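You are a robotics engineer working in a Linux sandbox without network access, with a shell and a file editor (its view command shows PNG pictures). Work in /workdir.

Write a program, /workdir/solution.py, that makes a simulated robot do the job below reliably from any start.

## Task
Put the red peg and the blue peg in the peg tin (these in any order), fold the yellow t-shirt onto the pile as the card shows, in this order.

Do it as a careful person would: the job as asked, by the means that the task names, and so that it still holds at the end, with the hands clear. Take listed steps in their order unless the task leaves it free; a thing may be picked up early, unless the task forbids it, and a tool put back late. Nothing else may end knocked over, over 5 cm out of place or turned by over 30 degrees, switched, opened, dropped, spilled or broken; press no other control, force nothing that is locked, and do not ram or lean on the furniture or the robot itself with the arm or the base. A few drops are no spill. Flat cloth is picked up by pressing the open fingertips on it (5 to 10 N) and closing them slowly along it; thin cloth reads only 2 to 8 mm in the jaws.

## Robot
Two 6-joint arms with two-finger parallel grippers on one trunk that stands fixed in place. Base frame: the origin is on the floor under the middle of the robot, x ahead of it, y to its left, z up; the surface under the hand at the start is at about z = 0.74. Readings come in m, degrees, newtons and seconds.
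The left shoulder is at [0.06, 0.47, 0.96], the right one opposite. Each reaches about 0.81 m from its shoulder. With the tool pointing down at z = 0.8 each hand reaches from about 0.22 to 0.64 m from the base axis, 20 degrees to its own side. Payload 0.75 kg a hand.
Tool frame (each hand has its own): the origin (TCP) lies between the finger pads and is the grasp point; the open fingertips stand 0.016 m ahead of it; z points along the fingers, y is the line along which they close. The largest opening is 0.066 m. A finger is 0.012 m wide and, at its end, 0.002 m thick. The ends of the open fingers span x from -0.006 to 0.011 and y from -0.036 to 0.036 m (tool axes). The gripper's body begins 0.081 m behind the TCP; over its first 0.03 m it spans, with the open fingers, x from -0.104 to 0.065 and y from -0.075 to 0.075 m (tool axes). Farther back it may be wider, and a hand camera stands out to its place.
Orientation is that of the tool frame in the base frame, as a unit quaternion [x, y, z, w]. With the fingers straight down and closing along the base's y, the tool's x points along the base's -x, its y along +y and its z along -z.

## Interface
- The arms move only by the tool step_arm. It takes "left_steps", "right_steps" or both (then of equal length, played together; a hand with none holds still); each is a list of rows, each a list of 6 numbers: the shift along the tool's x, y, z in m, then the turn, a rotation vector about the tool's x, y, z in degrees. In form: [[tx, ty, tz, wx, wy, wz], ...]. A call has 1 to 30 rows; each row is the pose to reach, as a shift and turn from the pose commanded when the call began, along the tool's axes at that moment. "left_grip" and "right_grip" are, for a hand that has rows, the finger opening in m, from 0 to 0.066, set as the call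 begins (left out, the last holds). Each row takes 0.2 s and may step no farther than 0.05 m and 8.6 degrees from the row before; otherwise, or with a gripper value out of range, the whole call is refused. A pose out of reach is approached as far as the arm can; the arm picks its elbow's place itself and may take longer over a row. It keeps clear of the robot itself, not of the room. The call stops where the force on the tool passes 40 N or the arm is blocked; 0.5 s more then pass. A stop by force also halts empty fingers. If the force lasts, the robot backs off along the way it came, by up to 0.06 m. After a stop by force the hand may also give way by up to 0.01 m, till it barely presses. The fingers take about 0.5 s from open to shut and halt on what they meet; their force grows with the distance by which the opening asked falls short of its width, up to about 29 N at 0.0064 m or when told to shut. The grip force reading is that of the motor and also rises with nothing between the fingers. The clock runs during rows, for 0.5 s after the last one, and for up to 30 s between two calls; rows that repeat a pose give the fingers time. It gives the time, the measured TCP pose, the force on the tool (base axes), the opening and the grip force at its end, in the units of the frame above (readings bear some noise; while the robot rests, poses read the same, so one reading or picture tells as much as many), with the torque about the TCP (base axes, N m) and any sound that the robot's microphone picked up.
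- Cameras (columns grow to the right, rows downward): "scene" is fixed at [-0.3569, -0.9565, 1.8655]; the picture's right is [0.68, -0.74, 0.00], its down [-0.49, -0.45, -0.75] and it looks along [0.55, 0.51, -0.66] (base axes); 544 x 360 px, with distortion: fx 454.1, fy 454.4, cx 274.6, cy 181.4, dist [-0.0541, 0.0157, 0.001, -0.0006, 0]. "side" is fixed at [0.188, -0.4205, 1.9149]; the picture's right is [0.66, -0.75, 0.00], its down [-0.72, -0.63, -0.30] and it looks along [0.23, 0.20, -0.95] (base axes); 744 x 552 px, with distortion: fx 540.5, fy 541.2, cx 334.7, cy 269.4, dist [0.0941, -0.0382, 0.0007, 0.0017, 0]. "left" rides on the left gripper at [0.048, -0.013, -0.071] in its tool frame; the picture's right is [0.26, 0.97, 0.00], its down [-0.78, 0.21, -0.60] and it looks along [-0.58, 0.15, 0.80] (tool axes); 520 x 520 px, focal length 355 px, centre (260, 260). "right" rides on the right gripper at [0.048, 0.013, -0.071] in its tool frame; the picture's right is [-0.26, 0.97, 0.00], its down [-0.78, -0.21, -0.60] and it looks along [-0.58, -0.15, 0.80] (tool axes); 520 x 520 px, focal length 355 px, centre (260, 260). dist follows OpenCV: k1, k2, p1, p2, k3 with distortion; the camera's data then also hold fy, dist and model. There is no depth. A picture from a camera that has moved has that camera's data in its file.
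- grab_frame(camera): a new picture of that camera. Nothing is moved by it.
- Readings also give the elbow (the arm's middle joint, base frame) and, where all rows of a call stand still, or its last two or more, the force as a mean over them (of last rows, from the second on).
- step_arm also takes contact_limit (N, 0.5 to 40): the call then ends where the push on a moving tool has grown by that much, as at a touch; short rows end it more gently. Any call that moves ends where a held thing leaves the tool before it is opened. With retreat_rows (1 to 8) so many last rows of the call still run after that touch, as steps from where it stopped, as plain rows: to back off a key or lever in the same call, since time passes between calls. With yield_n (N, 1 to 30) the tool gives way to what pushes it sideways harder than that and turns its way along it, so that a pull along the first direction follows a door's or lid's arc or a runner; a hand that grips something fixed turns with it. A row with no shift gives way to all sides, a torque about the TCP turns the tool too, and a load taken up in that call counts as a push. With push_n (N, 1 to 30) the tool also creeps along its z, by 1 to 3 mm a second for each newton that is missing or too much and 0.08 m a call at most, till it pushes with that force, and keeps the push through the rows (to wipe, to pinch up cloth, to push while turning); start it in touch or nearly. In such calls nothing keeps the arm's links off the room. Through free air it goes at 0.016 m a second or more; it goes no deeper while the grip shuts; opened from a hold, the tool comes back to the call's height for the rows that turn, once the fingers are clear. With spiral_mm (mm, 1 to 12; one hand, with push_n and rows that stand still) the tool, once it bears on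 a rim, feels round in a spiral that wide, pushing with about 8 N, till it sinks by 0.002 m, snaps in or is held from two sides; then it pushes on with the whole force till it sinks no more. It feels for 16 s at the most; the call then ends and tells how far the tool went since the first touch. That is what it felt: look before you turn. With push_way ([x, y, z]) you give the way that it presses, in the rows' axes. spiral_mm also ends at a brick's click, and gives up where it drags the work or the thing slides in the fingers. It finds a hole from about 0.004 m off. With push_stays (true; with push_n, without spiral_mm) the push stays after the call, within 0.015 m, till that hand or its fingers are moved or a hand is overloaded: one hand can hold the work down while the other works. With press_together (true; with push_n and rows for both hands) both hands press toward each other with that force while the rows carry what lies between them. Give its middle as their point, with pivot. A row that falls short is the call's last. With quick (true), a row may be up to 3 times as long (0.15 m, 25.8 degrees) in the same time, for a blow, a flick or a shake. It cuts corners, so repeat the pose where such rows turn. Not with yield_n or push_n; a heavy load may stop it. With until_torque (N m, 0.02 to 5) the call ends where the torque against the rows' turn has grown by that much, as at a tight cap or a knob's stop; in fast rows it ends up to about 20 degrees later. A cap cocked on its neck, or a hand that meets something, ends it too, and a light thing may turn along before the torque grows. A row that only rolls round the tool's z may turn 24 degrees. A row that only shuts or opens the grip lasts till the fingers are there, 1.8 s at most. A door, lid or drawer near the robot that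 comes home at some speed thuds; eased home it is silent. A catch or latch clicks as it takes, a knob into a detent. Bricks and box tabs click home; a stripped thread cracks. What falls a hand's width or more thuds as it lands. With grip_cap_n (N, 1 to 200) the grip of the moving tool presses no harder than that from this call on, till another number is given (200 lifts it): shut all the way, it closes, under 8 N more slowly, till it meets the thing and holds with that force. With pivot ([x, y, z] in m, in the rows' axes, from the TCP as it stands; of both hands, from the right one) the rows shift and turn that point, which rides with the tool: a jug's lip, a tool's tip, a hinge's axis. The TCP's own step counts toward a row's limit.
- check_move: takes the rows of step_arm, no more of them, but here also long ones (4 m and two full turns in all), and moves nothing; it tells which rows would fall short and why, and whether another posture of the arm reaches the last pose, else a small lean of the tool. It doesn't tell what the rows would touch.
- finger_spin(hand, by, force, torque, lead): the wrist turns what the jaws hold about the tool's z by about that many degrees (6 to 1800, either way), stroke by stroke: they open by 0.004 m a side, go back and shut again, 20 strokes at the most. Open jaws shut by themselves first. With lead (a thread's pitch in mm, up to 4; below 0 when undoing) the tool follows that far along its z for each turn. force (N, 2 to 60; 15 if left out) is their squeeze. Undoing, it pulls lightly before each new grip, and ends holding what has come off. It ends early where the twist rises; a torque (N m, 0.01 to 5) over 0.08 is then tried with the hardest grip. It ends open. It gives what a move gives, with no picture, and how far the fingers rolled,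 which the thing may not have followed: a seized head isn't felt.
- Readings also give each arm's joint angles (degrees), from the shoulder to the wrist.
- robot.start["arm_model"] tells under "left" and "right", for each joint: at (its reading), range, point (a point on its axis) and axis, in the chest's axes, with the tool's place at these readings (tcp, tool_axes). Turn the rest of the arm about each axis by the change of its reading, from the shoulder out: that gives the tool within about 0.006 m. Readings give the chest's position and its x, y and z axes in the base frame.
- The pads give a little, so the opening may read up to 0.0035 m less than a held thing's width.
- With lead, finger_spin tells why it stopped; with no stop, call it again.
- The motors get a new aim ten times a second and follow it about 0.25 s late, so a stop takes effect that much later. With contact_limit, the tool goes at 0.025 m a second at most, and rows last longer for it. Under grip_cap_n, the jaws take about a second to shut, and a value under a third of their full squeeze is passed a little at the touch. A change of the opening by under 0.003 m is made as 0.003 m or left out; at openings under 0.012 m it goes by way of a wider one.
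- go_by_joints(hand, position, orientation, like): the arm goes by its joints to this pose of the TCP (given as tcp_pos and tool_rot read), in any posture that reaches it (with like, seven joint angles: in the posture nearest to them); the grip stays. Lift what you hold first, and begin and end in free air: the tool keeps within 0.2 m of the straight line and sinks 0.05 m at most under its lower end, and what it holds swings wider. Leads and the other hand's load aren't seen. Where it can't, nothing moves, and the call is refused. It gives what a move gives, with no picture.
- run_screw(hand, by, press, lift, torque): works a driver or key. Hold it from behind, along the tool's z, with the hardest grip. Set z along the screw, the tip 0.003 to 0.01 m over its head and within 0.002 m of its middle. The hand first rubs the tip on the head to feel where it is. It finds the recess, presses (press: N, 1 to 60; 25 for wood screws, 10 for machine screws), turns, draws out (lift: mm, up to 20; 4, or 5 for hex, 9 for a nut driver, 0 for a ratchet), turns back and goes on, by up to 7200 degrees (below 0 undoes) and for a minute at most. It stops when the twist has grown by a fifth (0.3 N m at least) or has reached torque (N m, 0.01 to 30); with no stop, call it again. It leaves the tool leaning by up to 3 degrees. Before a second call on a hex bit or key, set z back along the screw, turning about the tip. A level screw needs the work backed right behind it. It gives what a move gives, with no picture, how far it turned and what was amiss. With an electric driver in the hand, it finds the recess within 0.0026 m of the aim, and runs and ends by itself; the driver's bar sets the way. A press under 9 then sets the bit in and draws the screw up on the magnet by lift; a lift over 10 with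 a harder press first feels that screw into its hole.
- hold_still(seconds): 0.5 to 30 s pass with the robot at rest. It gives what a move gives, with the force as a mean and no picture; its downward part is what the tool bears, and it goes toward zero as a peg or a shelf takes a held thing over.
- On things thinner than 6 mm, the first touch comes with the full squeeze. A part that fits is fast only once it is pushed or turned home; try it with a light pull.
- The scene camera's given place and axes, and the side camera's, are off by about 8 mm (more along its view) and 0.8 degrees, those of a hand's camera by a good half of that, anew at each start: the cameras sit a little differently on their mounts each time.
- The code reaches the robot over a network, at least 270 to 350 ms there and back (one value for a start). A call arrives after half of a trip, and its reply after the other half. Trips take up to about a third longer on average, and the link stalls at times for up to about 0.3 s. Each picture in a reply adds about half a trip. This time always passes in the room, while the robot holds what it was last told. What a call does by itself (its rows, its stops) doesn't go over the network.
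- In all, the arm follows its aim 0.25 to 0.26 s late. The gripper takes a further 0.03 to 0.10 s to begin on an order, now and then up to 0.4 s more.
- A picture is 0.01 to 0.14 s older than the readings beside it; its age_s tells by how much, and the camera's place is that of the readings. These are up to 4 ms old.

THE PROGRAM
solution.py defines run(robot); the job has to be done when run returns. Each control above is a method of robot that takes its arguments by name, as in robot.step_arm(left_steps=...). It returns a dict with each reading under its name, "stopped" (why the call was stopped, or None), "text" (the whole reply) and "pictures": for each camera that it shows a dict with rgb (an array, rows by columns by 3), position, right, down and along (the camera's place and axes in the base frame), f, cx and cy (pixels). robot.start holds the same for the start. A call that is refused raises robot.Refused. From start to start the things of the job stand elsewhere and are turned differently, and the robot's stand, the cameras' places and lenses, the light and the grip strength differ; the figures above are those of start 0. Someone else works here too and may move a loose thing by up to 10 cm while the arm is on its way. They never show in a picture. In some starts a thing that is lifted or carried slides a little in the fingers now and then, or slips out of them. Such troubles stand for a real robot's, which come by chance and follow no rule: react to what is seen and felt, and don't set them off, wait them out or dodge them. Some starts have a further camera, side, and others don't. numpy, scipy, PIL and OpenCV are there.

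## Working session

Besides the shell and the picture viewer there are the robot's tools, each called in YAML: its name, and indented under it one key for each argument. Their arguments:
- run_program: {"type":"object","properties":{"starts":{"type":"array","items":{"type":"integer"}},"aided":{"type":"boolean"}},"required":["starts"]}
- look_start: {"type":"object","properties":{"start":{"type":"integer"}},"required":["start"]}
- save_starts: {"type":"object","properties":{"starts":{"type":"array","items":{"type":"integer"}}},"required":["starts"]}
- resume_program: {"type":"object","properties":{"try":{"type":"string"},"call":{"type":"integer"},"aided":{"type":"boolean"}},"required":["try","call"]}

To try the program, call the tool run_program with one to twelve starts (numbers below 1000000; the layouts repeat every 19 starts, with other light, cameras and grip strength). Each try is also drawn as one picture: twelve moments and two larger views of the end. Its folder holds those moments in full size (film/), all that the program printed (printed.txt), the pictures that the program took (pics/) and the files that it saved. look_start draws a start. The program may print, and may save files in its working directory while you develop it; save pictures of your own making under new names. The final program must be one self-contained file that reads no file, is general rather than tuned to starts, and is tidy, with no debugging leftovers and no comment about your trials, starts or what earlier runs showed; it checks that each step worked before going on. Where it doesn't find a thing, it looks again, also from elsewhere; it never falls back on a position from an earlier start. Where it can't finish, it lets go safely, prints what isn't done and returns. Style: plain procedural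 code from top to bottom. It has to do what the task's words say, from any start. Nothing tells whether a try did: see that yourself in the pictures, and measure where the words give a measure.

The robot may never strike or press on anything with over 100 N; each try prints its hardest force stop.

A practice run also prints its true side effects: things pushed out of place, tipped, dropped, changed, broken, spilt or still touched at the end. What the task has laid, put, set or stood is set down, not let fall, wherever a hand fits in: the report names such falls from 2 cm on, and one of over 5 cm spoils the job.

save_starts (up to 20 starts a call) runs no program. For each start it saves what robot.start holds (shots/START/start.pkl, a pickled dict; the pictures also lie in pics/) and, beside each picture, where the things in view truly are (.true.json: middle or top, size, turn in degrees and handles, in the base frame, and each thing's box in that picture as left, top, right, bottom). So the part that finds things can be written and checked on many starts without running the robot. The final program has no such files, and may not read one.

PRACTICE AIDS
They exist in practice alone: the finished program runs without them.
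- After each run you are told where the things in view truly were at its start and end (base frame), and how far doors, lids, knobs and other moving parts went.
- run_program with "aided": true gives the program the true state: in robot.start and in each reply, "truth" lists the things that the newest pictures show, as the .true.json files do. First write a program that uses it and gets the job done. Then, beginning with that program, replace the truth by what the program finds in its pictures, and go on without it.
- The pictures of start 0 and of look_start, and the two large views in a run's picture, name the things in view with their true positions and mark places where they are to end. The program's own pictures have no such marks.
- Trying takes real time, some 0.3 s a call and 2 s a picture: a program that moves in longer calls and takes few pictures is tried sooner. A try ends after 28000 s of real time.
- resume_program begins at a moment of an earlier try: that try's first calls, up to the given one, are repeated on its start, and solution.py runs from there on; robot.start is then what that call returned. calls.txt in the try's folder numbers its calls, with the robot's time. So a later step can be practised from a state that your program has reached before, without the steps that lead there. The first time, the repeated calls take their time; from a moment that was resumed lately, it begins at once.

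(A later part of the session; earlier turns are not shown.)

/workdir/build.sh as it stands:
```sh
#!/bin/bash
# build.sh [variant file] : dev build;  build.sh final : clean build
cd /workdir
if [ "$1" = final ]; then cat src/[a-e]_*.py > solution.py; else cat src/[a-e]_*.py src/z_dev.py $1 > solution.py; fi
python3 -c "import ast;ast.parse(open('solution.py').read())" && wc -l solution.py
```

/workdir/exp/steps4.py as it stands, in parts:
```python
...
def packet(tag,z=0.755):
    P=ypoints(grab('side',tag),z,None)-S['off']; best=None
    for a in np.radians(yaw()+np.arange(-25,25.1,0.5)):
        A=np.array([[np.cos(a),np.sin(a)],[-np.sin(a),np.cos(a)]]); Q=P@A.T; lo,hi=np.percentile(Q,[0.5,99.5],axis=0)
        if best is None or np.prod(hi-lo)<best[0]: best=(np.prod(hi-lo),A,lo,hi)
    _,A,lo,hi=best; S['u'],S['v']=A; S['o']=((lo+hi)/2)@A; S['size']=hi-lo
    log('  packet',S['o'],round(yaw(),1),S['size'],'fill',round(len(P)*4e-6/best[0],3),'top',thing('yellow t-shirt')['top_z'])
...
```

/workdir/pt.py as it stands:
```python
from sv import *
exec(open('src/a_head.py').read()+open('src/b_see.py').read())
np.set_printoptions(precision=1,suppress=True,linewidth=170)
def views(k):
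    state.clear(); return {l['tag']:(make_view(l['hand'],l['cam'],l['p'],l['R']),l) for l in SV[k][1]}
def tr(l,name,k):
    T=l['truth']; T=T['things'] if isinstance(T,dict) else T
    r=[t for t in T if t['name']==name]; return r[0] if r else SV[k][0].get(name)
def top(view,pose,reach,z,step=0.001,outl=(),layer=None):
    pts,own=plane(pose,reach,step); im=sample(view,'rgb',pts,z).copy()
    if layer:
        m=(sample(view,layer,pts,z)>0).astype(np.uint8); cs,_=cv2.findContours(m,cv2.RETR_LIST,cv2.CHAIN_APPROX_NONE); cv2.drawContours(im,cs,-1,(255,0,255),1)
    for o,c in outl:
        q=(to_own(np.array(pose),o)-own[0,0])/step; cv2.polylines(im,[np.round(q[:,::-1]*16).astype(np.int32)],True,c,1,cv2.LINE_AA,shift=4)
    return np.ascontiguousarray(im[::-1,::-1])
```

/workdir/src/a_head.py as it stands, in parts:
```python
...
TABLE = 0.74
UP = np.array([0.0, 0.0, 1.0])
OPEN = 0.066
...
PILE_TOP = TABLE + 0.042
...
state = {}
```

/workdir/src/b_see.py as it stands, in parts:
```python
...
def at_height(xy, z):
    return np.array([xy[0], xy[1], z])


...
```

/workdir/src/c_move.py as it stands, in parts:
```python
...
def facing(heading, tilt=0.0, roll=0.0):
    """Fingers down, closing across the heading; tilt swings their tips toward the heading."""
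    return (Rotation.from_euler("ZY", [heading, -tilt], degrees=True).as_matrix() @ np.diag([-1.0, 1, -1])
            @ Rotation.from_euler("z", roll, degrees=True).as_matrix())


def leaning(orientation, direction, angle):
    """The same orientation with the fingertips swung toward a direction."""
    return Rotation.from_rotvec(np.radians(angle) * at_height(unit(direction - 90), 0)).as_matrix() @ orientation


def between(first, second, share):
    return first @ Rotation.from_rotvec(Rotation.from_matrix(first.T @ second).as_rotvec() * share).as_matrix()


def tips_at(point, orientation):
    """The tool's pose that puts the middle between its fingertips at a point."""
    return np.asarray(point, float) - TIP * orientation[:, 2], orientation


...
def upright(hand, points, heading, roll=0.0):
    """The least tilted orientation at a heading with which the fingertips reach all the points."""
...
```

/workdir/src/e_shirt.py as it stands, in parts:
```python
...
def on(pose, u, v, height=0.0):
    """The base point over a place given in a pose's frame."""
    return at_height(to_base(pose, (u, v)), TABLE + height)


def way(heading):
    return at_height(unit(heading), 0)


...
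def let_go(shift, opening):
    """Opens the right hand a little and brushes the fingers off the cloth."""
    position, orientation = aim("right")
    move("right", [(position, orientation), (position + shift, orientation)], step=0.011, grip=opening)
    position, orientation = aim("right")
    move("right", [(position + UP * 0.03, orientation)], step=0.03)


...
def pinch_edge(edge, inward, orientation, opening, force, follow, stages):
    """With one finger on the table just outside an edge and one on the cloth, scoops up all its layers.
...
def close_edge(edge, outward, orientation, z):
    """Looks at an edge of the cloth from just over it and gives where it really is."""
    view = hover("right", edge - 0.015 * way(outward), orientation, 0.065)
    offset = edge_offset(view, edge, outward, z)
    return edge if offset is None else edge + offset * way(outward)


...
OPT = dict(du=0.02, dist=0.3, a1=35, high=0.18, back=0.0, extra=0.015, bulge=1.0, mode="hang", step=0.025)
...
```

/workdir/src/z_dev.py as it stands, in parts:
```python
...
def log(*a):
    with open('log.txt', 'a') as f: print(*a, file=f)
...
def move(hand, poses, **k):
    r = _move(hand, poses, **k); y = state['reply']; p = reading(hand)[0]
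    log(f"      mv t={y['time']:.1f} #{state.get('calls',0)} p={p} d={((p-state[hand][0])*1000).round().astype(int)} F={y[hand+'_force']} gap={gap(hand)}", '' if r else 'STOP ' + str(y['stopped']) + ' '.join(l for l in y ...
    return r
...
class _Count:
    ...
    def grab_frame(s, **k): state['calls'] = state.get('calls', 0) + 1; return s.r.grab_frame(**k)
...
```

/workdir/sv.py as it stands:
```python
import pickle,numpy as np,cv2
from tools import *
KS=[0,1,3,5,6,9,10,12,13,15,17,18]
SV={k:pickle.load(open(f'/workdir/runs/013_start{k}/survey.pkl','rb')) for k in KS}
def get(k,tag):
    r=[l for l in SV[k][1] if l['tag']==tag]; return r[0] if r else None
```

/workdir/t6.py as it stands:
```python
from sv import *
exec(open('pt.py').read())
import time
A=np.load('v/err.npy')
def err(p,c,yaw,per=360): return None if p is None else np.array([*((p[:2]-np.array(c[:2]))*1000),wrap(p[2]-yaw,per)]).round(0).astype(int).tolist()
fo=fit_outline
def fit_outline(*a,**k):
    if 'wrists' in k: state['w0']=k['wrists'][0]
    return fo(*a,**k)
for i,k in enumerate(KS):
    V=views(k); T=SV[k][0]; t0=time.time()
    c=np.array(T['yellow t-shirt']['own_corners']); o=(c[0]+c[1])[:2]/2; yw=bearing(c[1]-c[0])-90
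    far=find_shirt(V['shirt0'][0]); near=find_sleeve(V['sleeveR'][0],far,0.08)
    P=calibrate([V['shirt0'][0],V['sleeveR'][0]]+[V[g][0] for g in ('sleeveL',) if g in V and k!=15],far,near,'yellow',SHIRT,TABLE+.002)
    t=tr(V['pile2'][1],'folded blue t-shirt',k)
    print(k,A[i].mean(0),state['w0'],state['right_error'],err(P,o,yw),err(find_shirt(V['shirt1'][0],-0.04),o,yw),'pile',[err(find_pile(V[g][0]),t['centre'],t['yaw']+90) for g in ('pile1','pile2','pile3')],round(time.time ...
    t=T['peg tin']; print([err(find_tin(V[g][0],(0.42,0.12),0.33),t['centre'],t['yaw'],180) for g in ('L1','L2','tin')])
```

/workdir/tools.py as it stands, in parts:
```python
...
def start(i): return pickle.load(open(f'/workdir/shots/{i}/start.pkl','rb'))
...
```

```bash
cd /workdir; ls exp runs | head -80; cat exp/steps7.py 2>/dev/null | head -150 || cat exp/steps6.py; python3 - <<'E'
import pickle
s=pickle.load(open('shots/0/start.pkl','rb'))
for j in s['arm_model']['right']['joints'] if 'joints' in s['arm_model']['right'] else s['arm_model']['right'].items(): print(j)
E
nproc
```

```text
exp:
lib0.py
lib1.py
lib2.py
pnp.py
steps3.py
steps4.py
steps5.py
steps6.py

runs:
002_start9
003_start0
003_start19
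003_start2
003_start38
004_start57
005_start0
005_start114
005_start133
005_start152
005_start171
005_start19
005_start190
005_start209
005_start38
005_start57
005_start76
005_start95
006_start116
006_start135
006_start2
006_start21
006_start40
006_start59
006_start78
006_start97
007_start116
007_start135
007_start2
007_start21
007_start40
007_start59
007_start78
007_start97
008_start116
008_start135
008_start154
008_start173
008_start192
008_start2
008_start21
008_start211
008_start40
008_start59
008_start78
008_start97
009_start40
010_start40
011_start116
011_start135
011_start154
011_start173
011_start192
011_start2
011_start21
011_start211
011_start40
011_start59
011_start78
011_start97
012_start135
013_start0
013_start1
013_start10
013_start12
013_start13
013_start15
013_start17
013_start18
('at', [40.7, 7.18, 0.0, 81.79, -0.1, 91.8, 40.47])
('range', [[-175.0, 175.0], [-104.0, 70.0], [0.0, 0.0], [2.0, 178.0], [-175.0, 175.0], [-105.0, 126.0], [-175.0, 175.0]])
('point', [[0.06, -0.47, -0.0481], [0.06, -0.47, 0.0], [0.06, -0.47, 0.0], [0.1332, -0.407, 0.2902], [0.2848, -0.2766, 0.2938], [0.3606, -0.2114, 0.2956], [0.3597, -0.2125, 0.1908]])
('axis', [[0.0, 0.0, 1.0], [-0.6521, 0.7581, 0.0], [0.0, 0.0, 0.0], [-0.6521, 0.7581, 0.0], [0.758, 0.652, 0.0179], [-0.6521, 0.7581, -0.0017], [-0.0092, -0.0101, -0.9999]])
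('slides', [False, False, False, False, False, False, False])
('tcp', [0.3589, -0.2134, 0.0958])
('tool_axes', [[-1.0, -0.0032, 0.0084], [-0.0032, 0.9999, -0.0101], [-0.0084, -0.0101, -0.9999]])
2
```

```bash
cd /workdir && cat exp/steps6.py | tail -75; cat os_.py rp.py
```

```text
def preload(p,F=7.0):
    r=np.linalg.norm(np.array(p)[:2]-SH['right'][:2]); return F*r*r/210
def edgepinch(E,n,R,w=0.066,out=0.012,F=7.0,follow=1.0,stages=(0.66,0.36)):
    y=R[:,1]*np.sign(-R[:,1]@n); cs=-y@n; depth=preload(E,F)
    def at(g,s,dz): return tcp(E-n*out+n*s+[0,0,dz]-y*g/2,R)
    move([(at(w,0,0.07),R),(at(w,0,0.035),R)],grip=w); show('near')
    e=at(w,0,0)-measured('right')[0]; e[2]=0; e*=0.7
    move([(at(w,0,-depth)+e,R)],step=0.012,hold=1); show('press')
    for g in w*np.array(stages):
        move([(at(g,(w-g)*cs*follow,-depth)+e,R)],step=0.02,grip=float(g)); show('closing')
    move([(at(0.008,(w-0.008)*cs*follow,-depth)+e,R)],step=0.02,grip=0.0,hold=2); show('pinch')
    return (w-0.008)*cs*follow-out
def hemup(k=0.4,w=0.05,out=0.012,end=0.385,tilt=1,follow=0.8,step=0.03,quick=False,back=0.0):
    R=tool_rot(yaw(),tilt,-90)
    e=edgepinch(W(0,0,TZ+0.001),D([1,0]),R,w=w,out=out,follow=follow,stages=(0.5,))
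    b=np.array([end+0.025-e,0]); R1=lean(W(b[0]+0.03,0,TZ+0.03),yaw(),roll=-90)
    if quick: move(arc(np.array([e,0]),b,R,R1,k*0.19,z1=0.035,n=4),step=0.15,turn=25,quick=True)
    else: move(arc(np.array([e,0]),b,R,R1,k*0.19,z1=0.03,n=10),step=step)
    show('carried')
    move([(S['right'][0],R1),(S['right'][0]+D([0.03,0])+[0,0,0.008],R1)],step=0.012,grip=0.025); show('open')
def rollover(pile,a0=-20,a1=35,w=0.066,h=0.14,follow=0.7,over=0.10,du=0.0,extra=0.035,high=0.0):
    hw=S['size'][1]/2; R=sidetool(a0)
    e=edgepinch(W(du,hw,TZ+0.001),D([0,-1]),R,w=w,follow=follow,F=8)
    v0=hw-e; vm=-hw-(2*hw-e)*0.75; up,vp=L(pile[:2]); pts=[]; R1=sidetool(a1)
    for q in np.linspace(0,1,9)[1:]:
        s=(1-np.cos(np.pi*q*0.75))/(1-np.cos(np.pi*0.75)); Rt=slerp(R,R1,q)
        z=h*np.sin(np.pi*q*0.75) if q<0.67 else h+(over-h)*(q-0.67)/0.33
        pts.append((tcp(W(du,v0+(vm-v0)*s,TZ+0.005+z),Rt),Rt))
    end=vp-hw+e-extra
    pts+=[(tcp(W(du+up/2,vp+0.05,TZ+over),R1),R1),(tcp(W(du+up,vp-0.02,TZ+over-0.008+high/2),R1),R1)]
    if high: pts+=[(tcp(W(du+up,end,TZ+0.06+high),R1),R1)]
    pts+=[(tcp(W(du+up,end,TZ+0.06),R1),R1)]
    move(pts,step=0.03); show('dragged'); grab('scene','dragged')
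    p=S['right'][0]
    move([(p,R1),(p+D([0,-e-0.015])+[0,0,0.01],R1)],step=0.012,grip=0.035); show('open')
def away(tag):
    p,R=S['right']
    move([(p+[0,0,0.08],R),((0.47,-0.08,0.93),tool_rot(0))],step=0.049,turn=8.5); grab('side',tag); grab('scene',tag); marks()
# os_.py RUN [tags] : sheet of the dumped ortho pictures, one row per start
import sys,glob,re
from tools import *
run=sys.argv[1]; tags=sys.argv[2].split(','); H=int(sys.argv[3]) if len(sys.argv)>3 else 300; cols=int(sys.argv[4]) if len(sys.argv)>4 else 6
ims=[];lab=[]
for d in sorted(glob.glob(f'runs/{run}_*'),key=lambda d:int(re.findall(r'\d+',d)[-1])):
    for t in tags:
        f=sorted(glob.glob(f'{d}/o*_{t.rstrip("0")}.png'))
        ims.append(np.array(Image.open(f[0 if t.endswith('0') else -1])) if f else np.zeros((340,300,3),np.uint8)); lab.append(d.split('start')[-1]+' '+t)
sheet(ims,cols,'v/a.png',H,lab)
# replay helper: views from a run folder
import glob,re,pickle,json,numpy as np,cv2
from tools import sheet,save,loadpic
exec(''.join(open(f).read() for f in sorted(glob.glob('/workdir/src/[a-e]_*.py'))))
np.set_printoptions(precision=3,suppress=True,linewidth=170)
def vw(d,n):
    h,pic,rd,e=pickle.load(open(f'{d}/v{n:03d}.pkl','rb')); state[h+'_error']=e; return make_view(h,pic,*rd)
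def top(view,pose,reach,z,step=0.001,outl=(),layer=None):
    pts,own=plane(pose,reach,step); im=sample(view,'rgb',pts,z).copy()
    if layer:
        m=(sample(view,layer,pts,z)>0).astype(np.uint8); cs,_=cv2.findContours(m,cv2.RETR_LIST,cv2.CHAIN_APPROX_NONE); cv2.drawContours(im,cs,-1,(255,0,255),1)
    for o,c in outl:
        q=(to_own(np.array(pose),o)-own[0,0])/step; cv2.polylines(im,[np.round(q[:,::-1]*16).astype(np.int32)],True,c,1,cv2.LINE_AA,shift=4)
    return np.ascontiguousarray(im[::-1,::-1])
```

```bash
cd /workdir && mkdir -p var && cat > var/v1.py <<'E'

def snap(tag):
    for cam in ('scene',):
        im = state['robot'].grab_frame(camera=cam)['pictures'][cam]['rgb']; state['n'] = state.get('n', 0) + 1
        cv2.imwrite(f"o{state['n']:02d}_{tag}.png", np.ascontiguousarray(im[..., ::-1]))

def roll_over(packet, width, pile):
    grip = OPT["du"]
    first = leaning(facing(packet[2]), packet[2] - 90, 20)
    edge = close_edge(on(packet, grip, width / 2, 0.001), packet[2] + 90, first, TABLE + 0.008)
    depth = pinch_edge(edge, way(packet[2] - 90), first, OPEN, 8, 0.7, [0.66, 0.36])
    span = width - depth
    last = leaning(facing(pile[2]), pile[2] + 90, OPT["a1"])
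    start = edge + way(packet[2] - 90) * depth
    path = []
    h, over = OPT['h'], OPT['over']
    for q in np.linspace(0, 1, 9)[1:]:
        s = (1 - np.cos(np.pi * q * 0.75)) / (1 - np.cos(np.pi * 0.75))
        z = h * np.sin(np.pi * q * 0.75) if q < 0.67 else h + (over - h) * (q - 0.67) / 0.33
        path.append(tips_at(start + way(packet[2] - 90) * 1.75 * span * s + UP * (0.004 + z), between(first, last, q)))
    path += [tips_at(on(pile, grip, 0.05, over), last), tips_at(on(pile, grip, -0.02, over - 0.008), last),
             tips_at(on(pile, grip, depth - width / 2 - OPT['extra'], 0.06), last)]
    move("right", path, step=0.03)
    let_go(way(pile[2] - 90) * (depth + 0.015) + UP * 0.01, 0.035)
    return True

def collar_hang(packet, width, pile):
    length = state['size'][0]
    first = facing(packet[2], 0, -90)
    edge = close_edge(on(packet, length / 2, 0, 0.001), packet[2], first, TABLE + 0.006)
    depth = pinch_edge(edge, way(packet[2] + 180), first, OPEN, 8, 0.7, [0.66, 0.36])
    span = length - depth
    pivot = edge - way(packet[2]) * length
    path = [tips_at(pivot + span * (way(packet[2]) * np.cos(a) + UP * np.sin(a)) + UP * 0.005, first) for a in np.radians([15, 30, 45, 60, 75, 90])]
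    top = PILE_TOP + span + 0.02
    path.append(tips_at(at_height(pivot, top), first))
    move("right", path, step=0.025); snap('hang')
    hinge = on(pile, -length / 2 + OPT['back'], 0, 0.06)
    path = [tips_at(at_height(pivot + (hinge - pivot) * s, top), facing(packet[2] + s * (pile[2] - packet[2]), 0, -90 + 180 * s)) for s in np.linspace(0, 1, 31)[1:]]
    move("right", path, step=0.025); snap('turned')
    end = on(pile, length / 2 - depth + OPT['extra'], 0, 0.06)
    middle, last = facing(pile[2], 0, 90), upright("right", [end + 0.035 * way(pile[2])], pile[2], 90)
    top = PILE_TOP + span - 0.005
    path = [tips_at(hinge + (end - hinge) * np.sin(a) + UP * (top - end[2]) * np.cos(a), between(middle, last, a / np.pi * 2))
            for a in np.radians([0, 15, 30, 45, 60, 75, 89.9])]
    move("right", path, step=0.025)
    let_go(way(pile[2]) * (depth + 0.015) + UP * 0.008, 0.03)
    return True

_mc2 = measure_cloth
def measure_cloth(*a):
    r = _mc2(*a)
    if r is not None: state['size'] = r[1]
    return r

def variant():
    global put_pegs_in_tin, turn_onto_pile, turning_place
    put_pegs_in_tin = lambda: []
    n = K // 19 % 3
    if n == 0:
        OPT.update(dist=0.39, h=0.15, over=0.10, extra=0.018); turn_onto_pile = roll_over
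    if n == 2:
        OPT.update(extra=0.005); turn_onto_pile = collar_hang
        turning_place = lambda pile, e: np.array([0.42, min(-0.2, pile[1] + 0.33), 3.0])
    log('VARIANT', n, OPT)
E
./build.sh var/v1.py; python3 -c "
for v in (12,13,14): print([v*19+l for l in (0,2,6,18)])"
```

```text
957 solution.py
[228, 230, 234, 246]
[247, 249, 253, 265]
[266, 268, 272, 284]
```

run_program:
  starts: [228,230,234,246,247,249,253,265,266,268,272,284]

```text
start 228: the program ran to its end; ended at 133 s after 71 calls; force stops 0; side effects: none; picture: runs/015_start228/film.png
truly, at the start (base frame, m): red peg middle [0.324, 0.203, 0.748], turned -159.0 degrees; wash tin top [0.395, 0.07, 0.744], turned -90.0 degrees; blue peg middle [0.28, 0.014, 0.748], turned 105.0 degrees; yellow t-shirt middle [0.431, -0.28, 0.742], its own corners (two of the hem, then the upper outer ends) [[0.209, -0.458, 0.742], [0.191, -0.126, 0.742], [0.533, -0.022, 0.743], [0.559, -0.526, 0.743]], the middle of its top edge [0.634, -0.269, 0.742], 100% lying open; peg tin middle [0.395, 0.07, 0.757], turned -90.0 degrees
truly, at the end (base frame, m): red peg middle [0.324, 0.203, 0.748], turned -159.0 degrees; wash tin top [0.395, 0.07, 0.744], turned -90.0 degrees; blue peg middle [0.28, 0.014, 0.748], turned 105.0 degrees; yellow t-shirt middle [0.343, -0.698, 0.797], its own corners (two of the hem, then the upper outer ends) [[0.441, -0.657, 0.782], [0.37, -0.751, 0.783], [0.384, -0.668, 0.789], [0.358, -0.729, 0.799]], the middle of its top edge [0.443, -0.739, 0.783], 26% lying open; folded blue t-shirt middle [0.341, -0.727, 0.771], turned -104.0 degrees; folded green t-shirt middle [0.352, -0.717, 0.75], turned -107.0 degrees

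start 230: the program ran to its end; ended at 144 s after 71 calls; force stops 0; side effects: none; picture: runs/015_start230/film.png
truly, at the start (base frame, m): red peg middle [0.291, 0.068, 0.748], turned -33.0 degrees; wash tin top [0.445, 0.12, 0.744], turned -90.0 degrees; blue peg middle [0.454, 0.281, 0.748], turned 5.0 degrees; yellow t-shirt middle [0.481, -0.229, 0.742], its own corners (two of the hem, then the upper outer ends) [[0.259, -0.408, 0.742], [0.241, -0.075, 0.742], [0.583, 0.029, 0.743], [0.609, -0.476, 0.743]], the middle of its top edge [0.684, -0.219, 0.742], 100% lying open; peg tin middle [0.445, 0.12, 0.757], turned -90.0 degrees
truly, at the end (base frame, m): red peg middle [0.291, 0.068, 0.748], turned -33.0 degrees; wash tin top [0.445, 0.12, 0.744], turned -90.0 degrees; blue peg middle [0.454, 0.281, 0.748], turned 5.0 degrees; yellow t-shirt middle [0.38, -0.629, 0.799], its own corners (two of the hem, then the upper outer ends) [[0.408, -0.539, 0.771], [0.418, -0.663, 0.783], [0.405, -0.592, 0.804], [0.407, -0.644, 0.796]], the middle of its top edge [0.478, -0.652, 0.783], 24% lying open; folded blue t-shirt middle [0.379, -0.655, 0.771], turned -95.0 degrees; folded green t-shirt middle [0.389, -0.643, 0.75], turned -96.0 degrees; peg tin middle [0.445, 0.12, 0.757], turned -90.0 degrees

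start 234: the program ran to its end; ended at 132 s after 71 calls; force stops 0; side effects: none; picture: runs/015_start234/film.png
truly, at the start (base frame, m): red peg middle [0.369, 0.118, 0.748], turned -80.0 degrees; wash tin top [0.455, 0.08, 0.744], turned 83.0 degrees; blue peg middle [0.317, 0.175, 0.748], turned -79.0 degrees; yellow t-shirt middle [0.531, -0.279, 0.742], its own corners (two of the hem, then the upper outer ends) [[0.309, -0.458, 0.742], [0.291, -0.125, 0.742], [0.633, -0.021, 0.743], [0.659, -0.525, 0.743]], the middle of its top edge [0.734, -0.269, 0.742], 100% lying open; peg tin middle [0.455, 0.08, 0.757], turned 83.0 degrees
truly, at the end (base frame, m): red peg middle [0.369, 0.118, 0.748], turned -80.0 degrees; wash tin top [0.455, 0.08, 0.744], turned 83.0 degrees; blue peg middle [0.317, 0.175, 0.748], turned -79.0 degrees; yellow t-shirt middle [0.53, -0.588, 0.781], its own corners (two of the hem, then the upper outer ends) [[0.565, -0.532, 0.763], [0.578, -0.613, 0.783], [0.554, -0.573, 0.759], [0.548, -0.621, 0.8]], the middle of its top edge [0.63, -0.593, 0.779], 21% lying open; folded blue t-shirt middle [0.545, -0.689, 0.771], turned -85.0 degrees; folded green t-shirt middle [0.557, -0.681, 0.75], turned -88.0 degrees

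start 246: the program ran to its end; ended at 137 s after 71 calls; force stops 1, the hardest at 40 N; side effects: none; picture: runs/015_start246/film.png
truly, at the start (base frame, m): red peg middle [0.461, 0.207, 0.748], turned 179.0 degrees; wash tin top [0.545, 0.07, 0.744], turned -90.0 degrees; blue peg middle [0.437, 0.077, 0.748], turned 42.0 degrees; yellow t-shirt middle [0.581, -0.28, 0.742], its own corners (two of the hem, then the upper outer ends) [[0.359, -0.458, 0.742], [0.341, -0.126, 0.742], [0.683, -0.022, 0.743], [0.709, -0.526, 0.743]], the middle of its top edge [0.784, -0.269, 0.742], 100% lying open; peg tin middle [0.545, 0.07, 0.757], turned -90.0 degrees
truly, at the end (base frame, m): red peg middle [0.461, 0.207, 0.748], turned 179.0 degrees; wash tin top [0.545, 0.07, 0.744], turned -90.0 degrees; blue peg middle [0.437, 0.077, 0.748], turned 42.0 degrees; yellow t-shirt middle [0.574, -0.477, 0.762], its own corners (two of the hem, then the upper outer ends) [[0.634, -0.448, 0.75], [0.663, -0.515, 0.741], [0.588, -0.468, 0.747], [0.608, -0.499, 0.75]], the middle of its top edge [0.65, -0.421, 0.756], 19% lying open; folded blue t-shirt middle [0.508, -0.669, 0.771], turned -62.0 degrees; folded green t-shirt middle [0.515, -0.665, 0.75], turned -64.0 degrees

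start 247: the program ran to its end; ended at 137 s after 72 calls; force stops 0; side effects: none; picture: runs/015_start247/film.png
truly, at the start (base frame, m): red peg middle [0.324, 0.203, 0.748], turned -159.0 degrees; wash tin top [0.395, 0.07, 0.744], turned -90.0 degrees; blue peg middle [0.28, 0.014, 0.748], turned 105.0 degrees; yellow t-shirt middle [0.431, -0.28, 0.742], its own corners (two of the hem, then the upper outer ends) [[0.209, -0.458, 0.742], [0.191, -0.126, 0.742], [0.533, -0.022, 0.743], [0.559, -0.526, 0.743]], the middle of its top edge [0.634, -0.269, 0.742], 100% lying open; peg tin middle [0.395, 0.07, 0.757], turned -90.0 degrees
truly, at the end (base frame, m): red peg middle [0.324, 0.203, 0.748], turned -159.0 degrees; wash tin top [0.395, 0.07, 0.744], turned -90.0 degrees; blue peg middle [0.28, 0.014, 0.748], turned 105.0 degrees; yellow t-shirt middle [0.351, -0.648, 0.788], its own corners (two of the hem, then the upper outer ends) [[0.423, -0.604, 0.773], [0.367, -0.551, 0.757], [0.36, -0.715, 0.782], [0.352, -0.609, 0.741]], the middle of its top edge [0.397, -0.736, 0.783], 27% lying open; folded blue t-shirt middle [0.344, -0.709, 0.771], turned -105.0 degrees; folded green t-shirt middle [0.354, -0.709, 0.75], turned -108.0 degrees

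start 249: the program ran to its end; ended at 144 s after 72 calls; force stops 0; side effects: none; picture: runs/015_start249/film.png
truly, at the start (base frame, m): red peg middle [0.291, 0.068, 0.748], turned -33.0 degrees; wash tin top [0.445, 0.12, 0.744], turned -90.0 degrees; blue peg middle [0.454, 0.281, 0.748], turned 5.0 degrees; yellow t-shirt middle [0.481, -0.23, 0.742], its own corners (two of the hem, then the upper outer ends) [[0.259, -0.408, 0.742], [0.241, -0.076, 0.742], [0.583, 0.028, 0.743], [0.609, -0.476, 0.743]], the middle of its top edge [0.684, -0.219, 0.742], 100% lying open; peg tin middle [0.445, 0.12, 0.757], turned -90.0 degrees
truly, at the end (base frame, m): red peg middle [0.291, 0.068, 0.748], turned -33.0 degrees; wash tin top [0.445, 0.12, 0.744], turned -90.0 degrees; blue peg middle [0.454, 0.281, 0.748], turned 5.0 degrees; yellow t-shirt middle [0.389, -0.617, 0.791], its own corners (two of the hem, then the upper outer ends) [[0.514, -0.535, 0.742], [0.429, -0.732, 0.781], [0.399, -0.606, 0.787], [0.41, -0.529, 0.792]], the middle of its top edge [0.474, -0.648, 0.791], 27% lying open; folded blue t-shirt middle [0.379, -0.637, 0.771], turned -93.0 degrees; folded green t-shirt middle [0.389, -0.637, 0.75], turned -96.0 degrees; peg tin middle [0.445, 0.12, 0.757], turned -90.0 degrees

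start 253: the program ran to its end; ended at 146 s after 77 calls; force stops 0; side effects: none; picture: runs/015_start253/film.png
truly, at the start (base frame, m): red peg middle [0.369, 0.118, 0.748], turned -80.0 degrees; wash tin top [0.455, 0.08, 0.744], turned 83.0 degrees; blue peg middle [0.317, 0.175, 0.748], turned -79.0 degrees; yellow t-shirt middle [0.531, -0.279, 0.742], its own corners (two of the hem, then the upper outer ends) [[0.309, -0.458, 0.742], [0.291, -0.125, 0.742], [0.633, -0.021, 0.743], [0.659, -0.525, 0.743]], the middle of its top edge [0.734, -0.269, 0.742], 100% lying open; peg tin middle [0.455, 0.08, 0.757], turned 83.0 degrees
truly, at the end (base frame, m): red peg middle [0.369, 0.118, 0.748], turned -80.0 degrees; wash tin top [0.455, 0.08, 0.744], turned 83.0 degrees; blue peg middle [0.317, 0.175, 0.748], turned -79.0 degrees; yellow t-shirt middle [0.537, -0.623, 0.79], its own corners (two of the hem, then the upper outer ends) [[0.661, -0.564, 0.742], [0.587, -0.721, 0.783], [0.543, -0.609, 0.789], [0.549, -0.558, 0.779]], the middle of its top edge [0.621, -0.654, 0.793], 24% lying open; folded blue t-shirt middle [0.545, -0.688, 0.771], turned -85.0 degrees; folded green t-shirt middle [0.557, -0.681, 0.75], turned -88.0 degrees

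start 265: the program ran to its end; ended at 138 s after 71 calls; force stops 0; side effects: none; picture: runs/015_start265/film.png
truly, at the start (base frame, m): red peg middle [0.461, 0.207, 0.748], turned 179.0 degrees; wash tin top [0.545, 0.07, 0.744], turned -90.0 degrees; blue peg middle [0.437, 0.077, 0.748], turned 42.0 degrees; yellow t-shirt middle [0.581, -0.28, 0.742], its own corners (two of the hem, then the upper outer ends) [[0.359, -0.458, 0.742], [0.341, -0.126, 0.742], [0.683, -0.022, 0.743], [0.709, -0.526, 0.743]], the middle of its top edge [0.784, -0.269, 0.742], 100% lying open; peg tin middle [0.545, 0.07, 0.757], turned -90.0 degrees
truly, at the end (base frame, m): red peg middle [0.461, 0.207, 0.748], turned 179.0 degrees; wash tin top [0.545, 0.07, 0.744], turned -90.0 degrees; blue peg middle [0.437, 0.077, 0.748], turned 42.0 degrees; yellow t-shirt middle [0.492, -0.621, 0.794], its own corners (two of the hem, then the upper outer ends) [[0.606, -0.548, 0.742], [0.563, -0.727, 0.783], [0.524, -0.638, 0.786], [0.46, -0.558, 0.783]], the middle of its top edge [0.582, -0.612, 0.809], 24% lying open; folded blue t-shirt middle [0.508, -0.669, 0.771], turned -62.0 degrees; folded green t-shirt middle [0.515, -0.665, 0.75], turned -64.0 degrees

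start 266: the program ran to its end; ended at 150 s after 75 calls; force stops 0; side effects: none; picture: runs/015_start266/film.png
truly, at the start (base frame, m): red peg middle [0.324, 0.203, 0.748], turned -159.0 degrees; wash tin top [0.395, 0.07, 0.744], turned -90.0 degrees; blue peg middle [0.28, 0.014, 0.748], turned 105.0 degrees; yellow t-shirt middle [0.431, -0.28, 0.742], its own corners (two of the hem, then the upper outer ends) [[0.209, -0.458, 0.742], [0.191, -0.126, 0.742], [0.533, -0.022, 0.743], [0.559, -0.526, 0.743]], the middle of its top edge [0.634, -0.269, 0.742], 100% lying open; peg tin middle [0.395, 0.07, 0.757], turned -90.0 degrees
truly, at the end (base frame, m): red peg middle [0.324, 0.203, 0.748], turned -159.0 degrees; wash tin top [0.395, 0.07, 0.744], turned -90.0 degrees; blue peg middle [0.28, 0.014, 0.748], turned 105.0 degrees; yellow t-shirt middle [0.339, -0.597, 0.777], its own corners (two of the hem, then the upper outer ends) [[0.304, -0.734, 0.783], [0.46, -0.679, 0.783], [0.381, -0.56, 0.752], [0.3, -0.516, 0.752]], the middle of its top edge [0.389, -0.462, 0.742], 32% lying open; folded blue t-shirt middle [0.344, -0.709, 0.771], turned -105.0 degrees; folded green t-shirt middle [0.354, -0.709, 0.75], turned -108.0 degrees

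start 268: the program ran to its end; ended at 143 s after 75 calls; force stops 0; side effects: none; picture: runs/015_start268/film.png
truly, at the start (base frame, m): red peg middle [0.291, 0.068, 0.748], turned -33.0 degrees; wash tin top [0.445, 0.12, 0.744], turned -90.0 degrees; blue peg middle [0.454, 0.281, 0.748], turned 5.0 degrees; yellow t-shirt middle [0.481, -0.229, 0.742], its own corners (two of the hem, then the upper outer ends) [[0.259, -0.408, 0.742], [0.241, -0.075, 0.742], [0.583, 0.029, 0.743], [0.609, -0.476, 0.743]], the middle of its top edge [0.684, -0.219, 0.742], 100% lying open; peg tin middle [0.445, 0.12, 0.757], turned -90.0 degrees
truly, at the end (base frame, m): red peg middle [0.291, 0.068, 0.748], turned -33.0 degrees; wash tin top [0.445, 0.12, 0.744], turned -90.0 degrees; blue peg middle [0.454, 0.281, 0.748], turned 5.0 degrees; yellow t-shirt middle [0.356, -0.547, 0.781], its own corners (two of the hem, then the upper outer ends) [[0.398, -0.639, 0.798], [0.447, -0.711, 0.783], [0.365, -0.516, 0.755], [0.299, -0.463, 0.756]], the middle of its top edge [0.374, -0.416, 0.742], 29% lying open; folded blue t-shirt middle [0.379, -0.636, 0.771], turned -93.0 degrees; folded green t-shirt middle [0.389, -0.636, 0.75], turned -96.0 degrees; peg tin middle [0.445, 0.12, 0.757], turned -90.0 degrees

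start 272: the program ran to its end; ended at 159 s after 81 calls; force stops 0; side effects: none; picture: runs/015_start272/film.png
truly, at the start (base frame, m): red peg middle [0.369, 0.117, 0.748], turned -80.0 degrees; wash tin top [0.455, 0.08, 0.744], turned 83.0 degrees; blue peg middle [0.317, 0.175, 0.748], turned -79.0 degrees; yellow t-shirt middle [0.531, -0.28, 0.742], its own corners (two of the hem, then the upper outer ends) [[0.309, -0.458, 0.742], [0.291, -0.126, 0.742], [0.633, -0.022, 0.743], [0.659, -0.526, 0.743]], the middle of its top edge [0.734, -0.269, 0.742], 100% lying open; peg tin middle [0.455, 0.08, 0.757], turned 83.0 degrees
truly, at the end (base frame, m): red peg middle [0.369, 0.117, 0.748], turned -80.0 degrees; wash tin top [0.455, 0.08, 0.744], turned 83.0 degrees; blue peg middle [0.317, 0.175, 0.748], turned -79.0 degrees; yellow t-shirt middle [0.443, -0.636, 0.78], its own corners (two of the hem, then the upper outer ends) [[0.51, -0.689, 0.821], [0.546, -0.693, 0.808], [0.427, -0.569, 0.749], [0.386, -0.581, 0.752]], the middle of its top edge [0.373, -0.512, 0.742], 35% lying open; folded blue t-shirt middle [0.545, -0.689, 0.771], turned -85.0 degrees; folded green t-shirt middle [0.557, -0.682, 0.75], turned -88.0 degrees

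start 284: the program ran to its end; ended at 143 s after 75 calls; force stops 0; side effects: none; picture: runs/015_start284/film.png
truly, at the start (base frame, m): red peg middle [0.461, 0.207, 0.748], turned 179.0 degrees; wash tin top [0.545, 0.07, 0.744], turned -90.0 degrees; blue peg middle [0.437, 0.077, 0.748], turned 42.0 degrees; yellow t-shirt middle [0.581, -0.28, 0.742], its own corners (two of the hem, then the upper outer ends) [[0.359, -0.458, 0.742], [0.341, -0.126, 0.742], [0.683, -0.022, 0.743], [0.709, -0.526, 0.743]], the middle of its top edge [0.784, -0.269, 0.742], 100% lying open; peg tin middle [0.545, 0.07, 0.757], turned -90.0 degrees
truly, at the end (base frame, m): red peg middle [0.461, 0.207, 0.748], turned 179.0 degrees; wash tin top [0.545, 0.07, 0.744], turned -90.0 degrees; blue peg middle [0.437, 0.077, 0.748], turned 42.0 degrees; yellow t-shirt middle [0.456, -0.598, 0.782], its own corners (two of the hem, then the upper outer ends) [[0.48, -0.596, 0.826], [0.528, -0.607, 0.802], [0.422, -0.573, 0.778], [0.397, -0.554, 0.751]], the middle of its top edge [0.419, -0.457, 0.742], 29% lying open; folded blue t-shirt middle [0.508, -0.669, 0.771], turned -62.0 degrees; folded green t-shirt middle [0.515, -0.665, 0.75], turned -64.0 degrees
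```

```bash
cd /workdir; python3 os_.py 015 half,strip,packet0,packet,final 250 10
```

```text
(no output)
```

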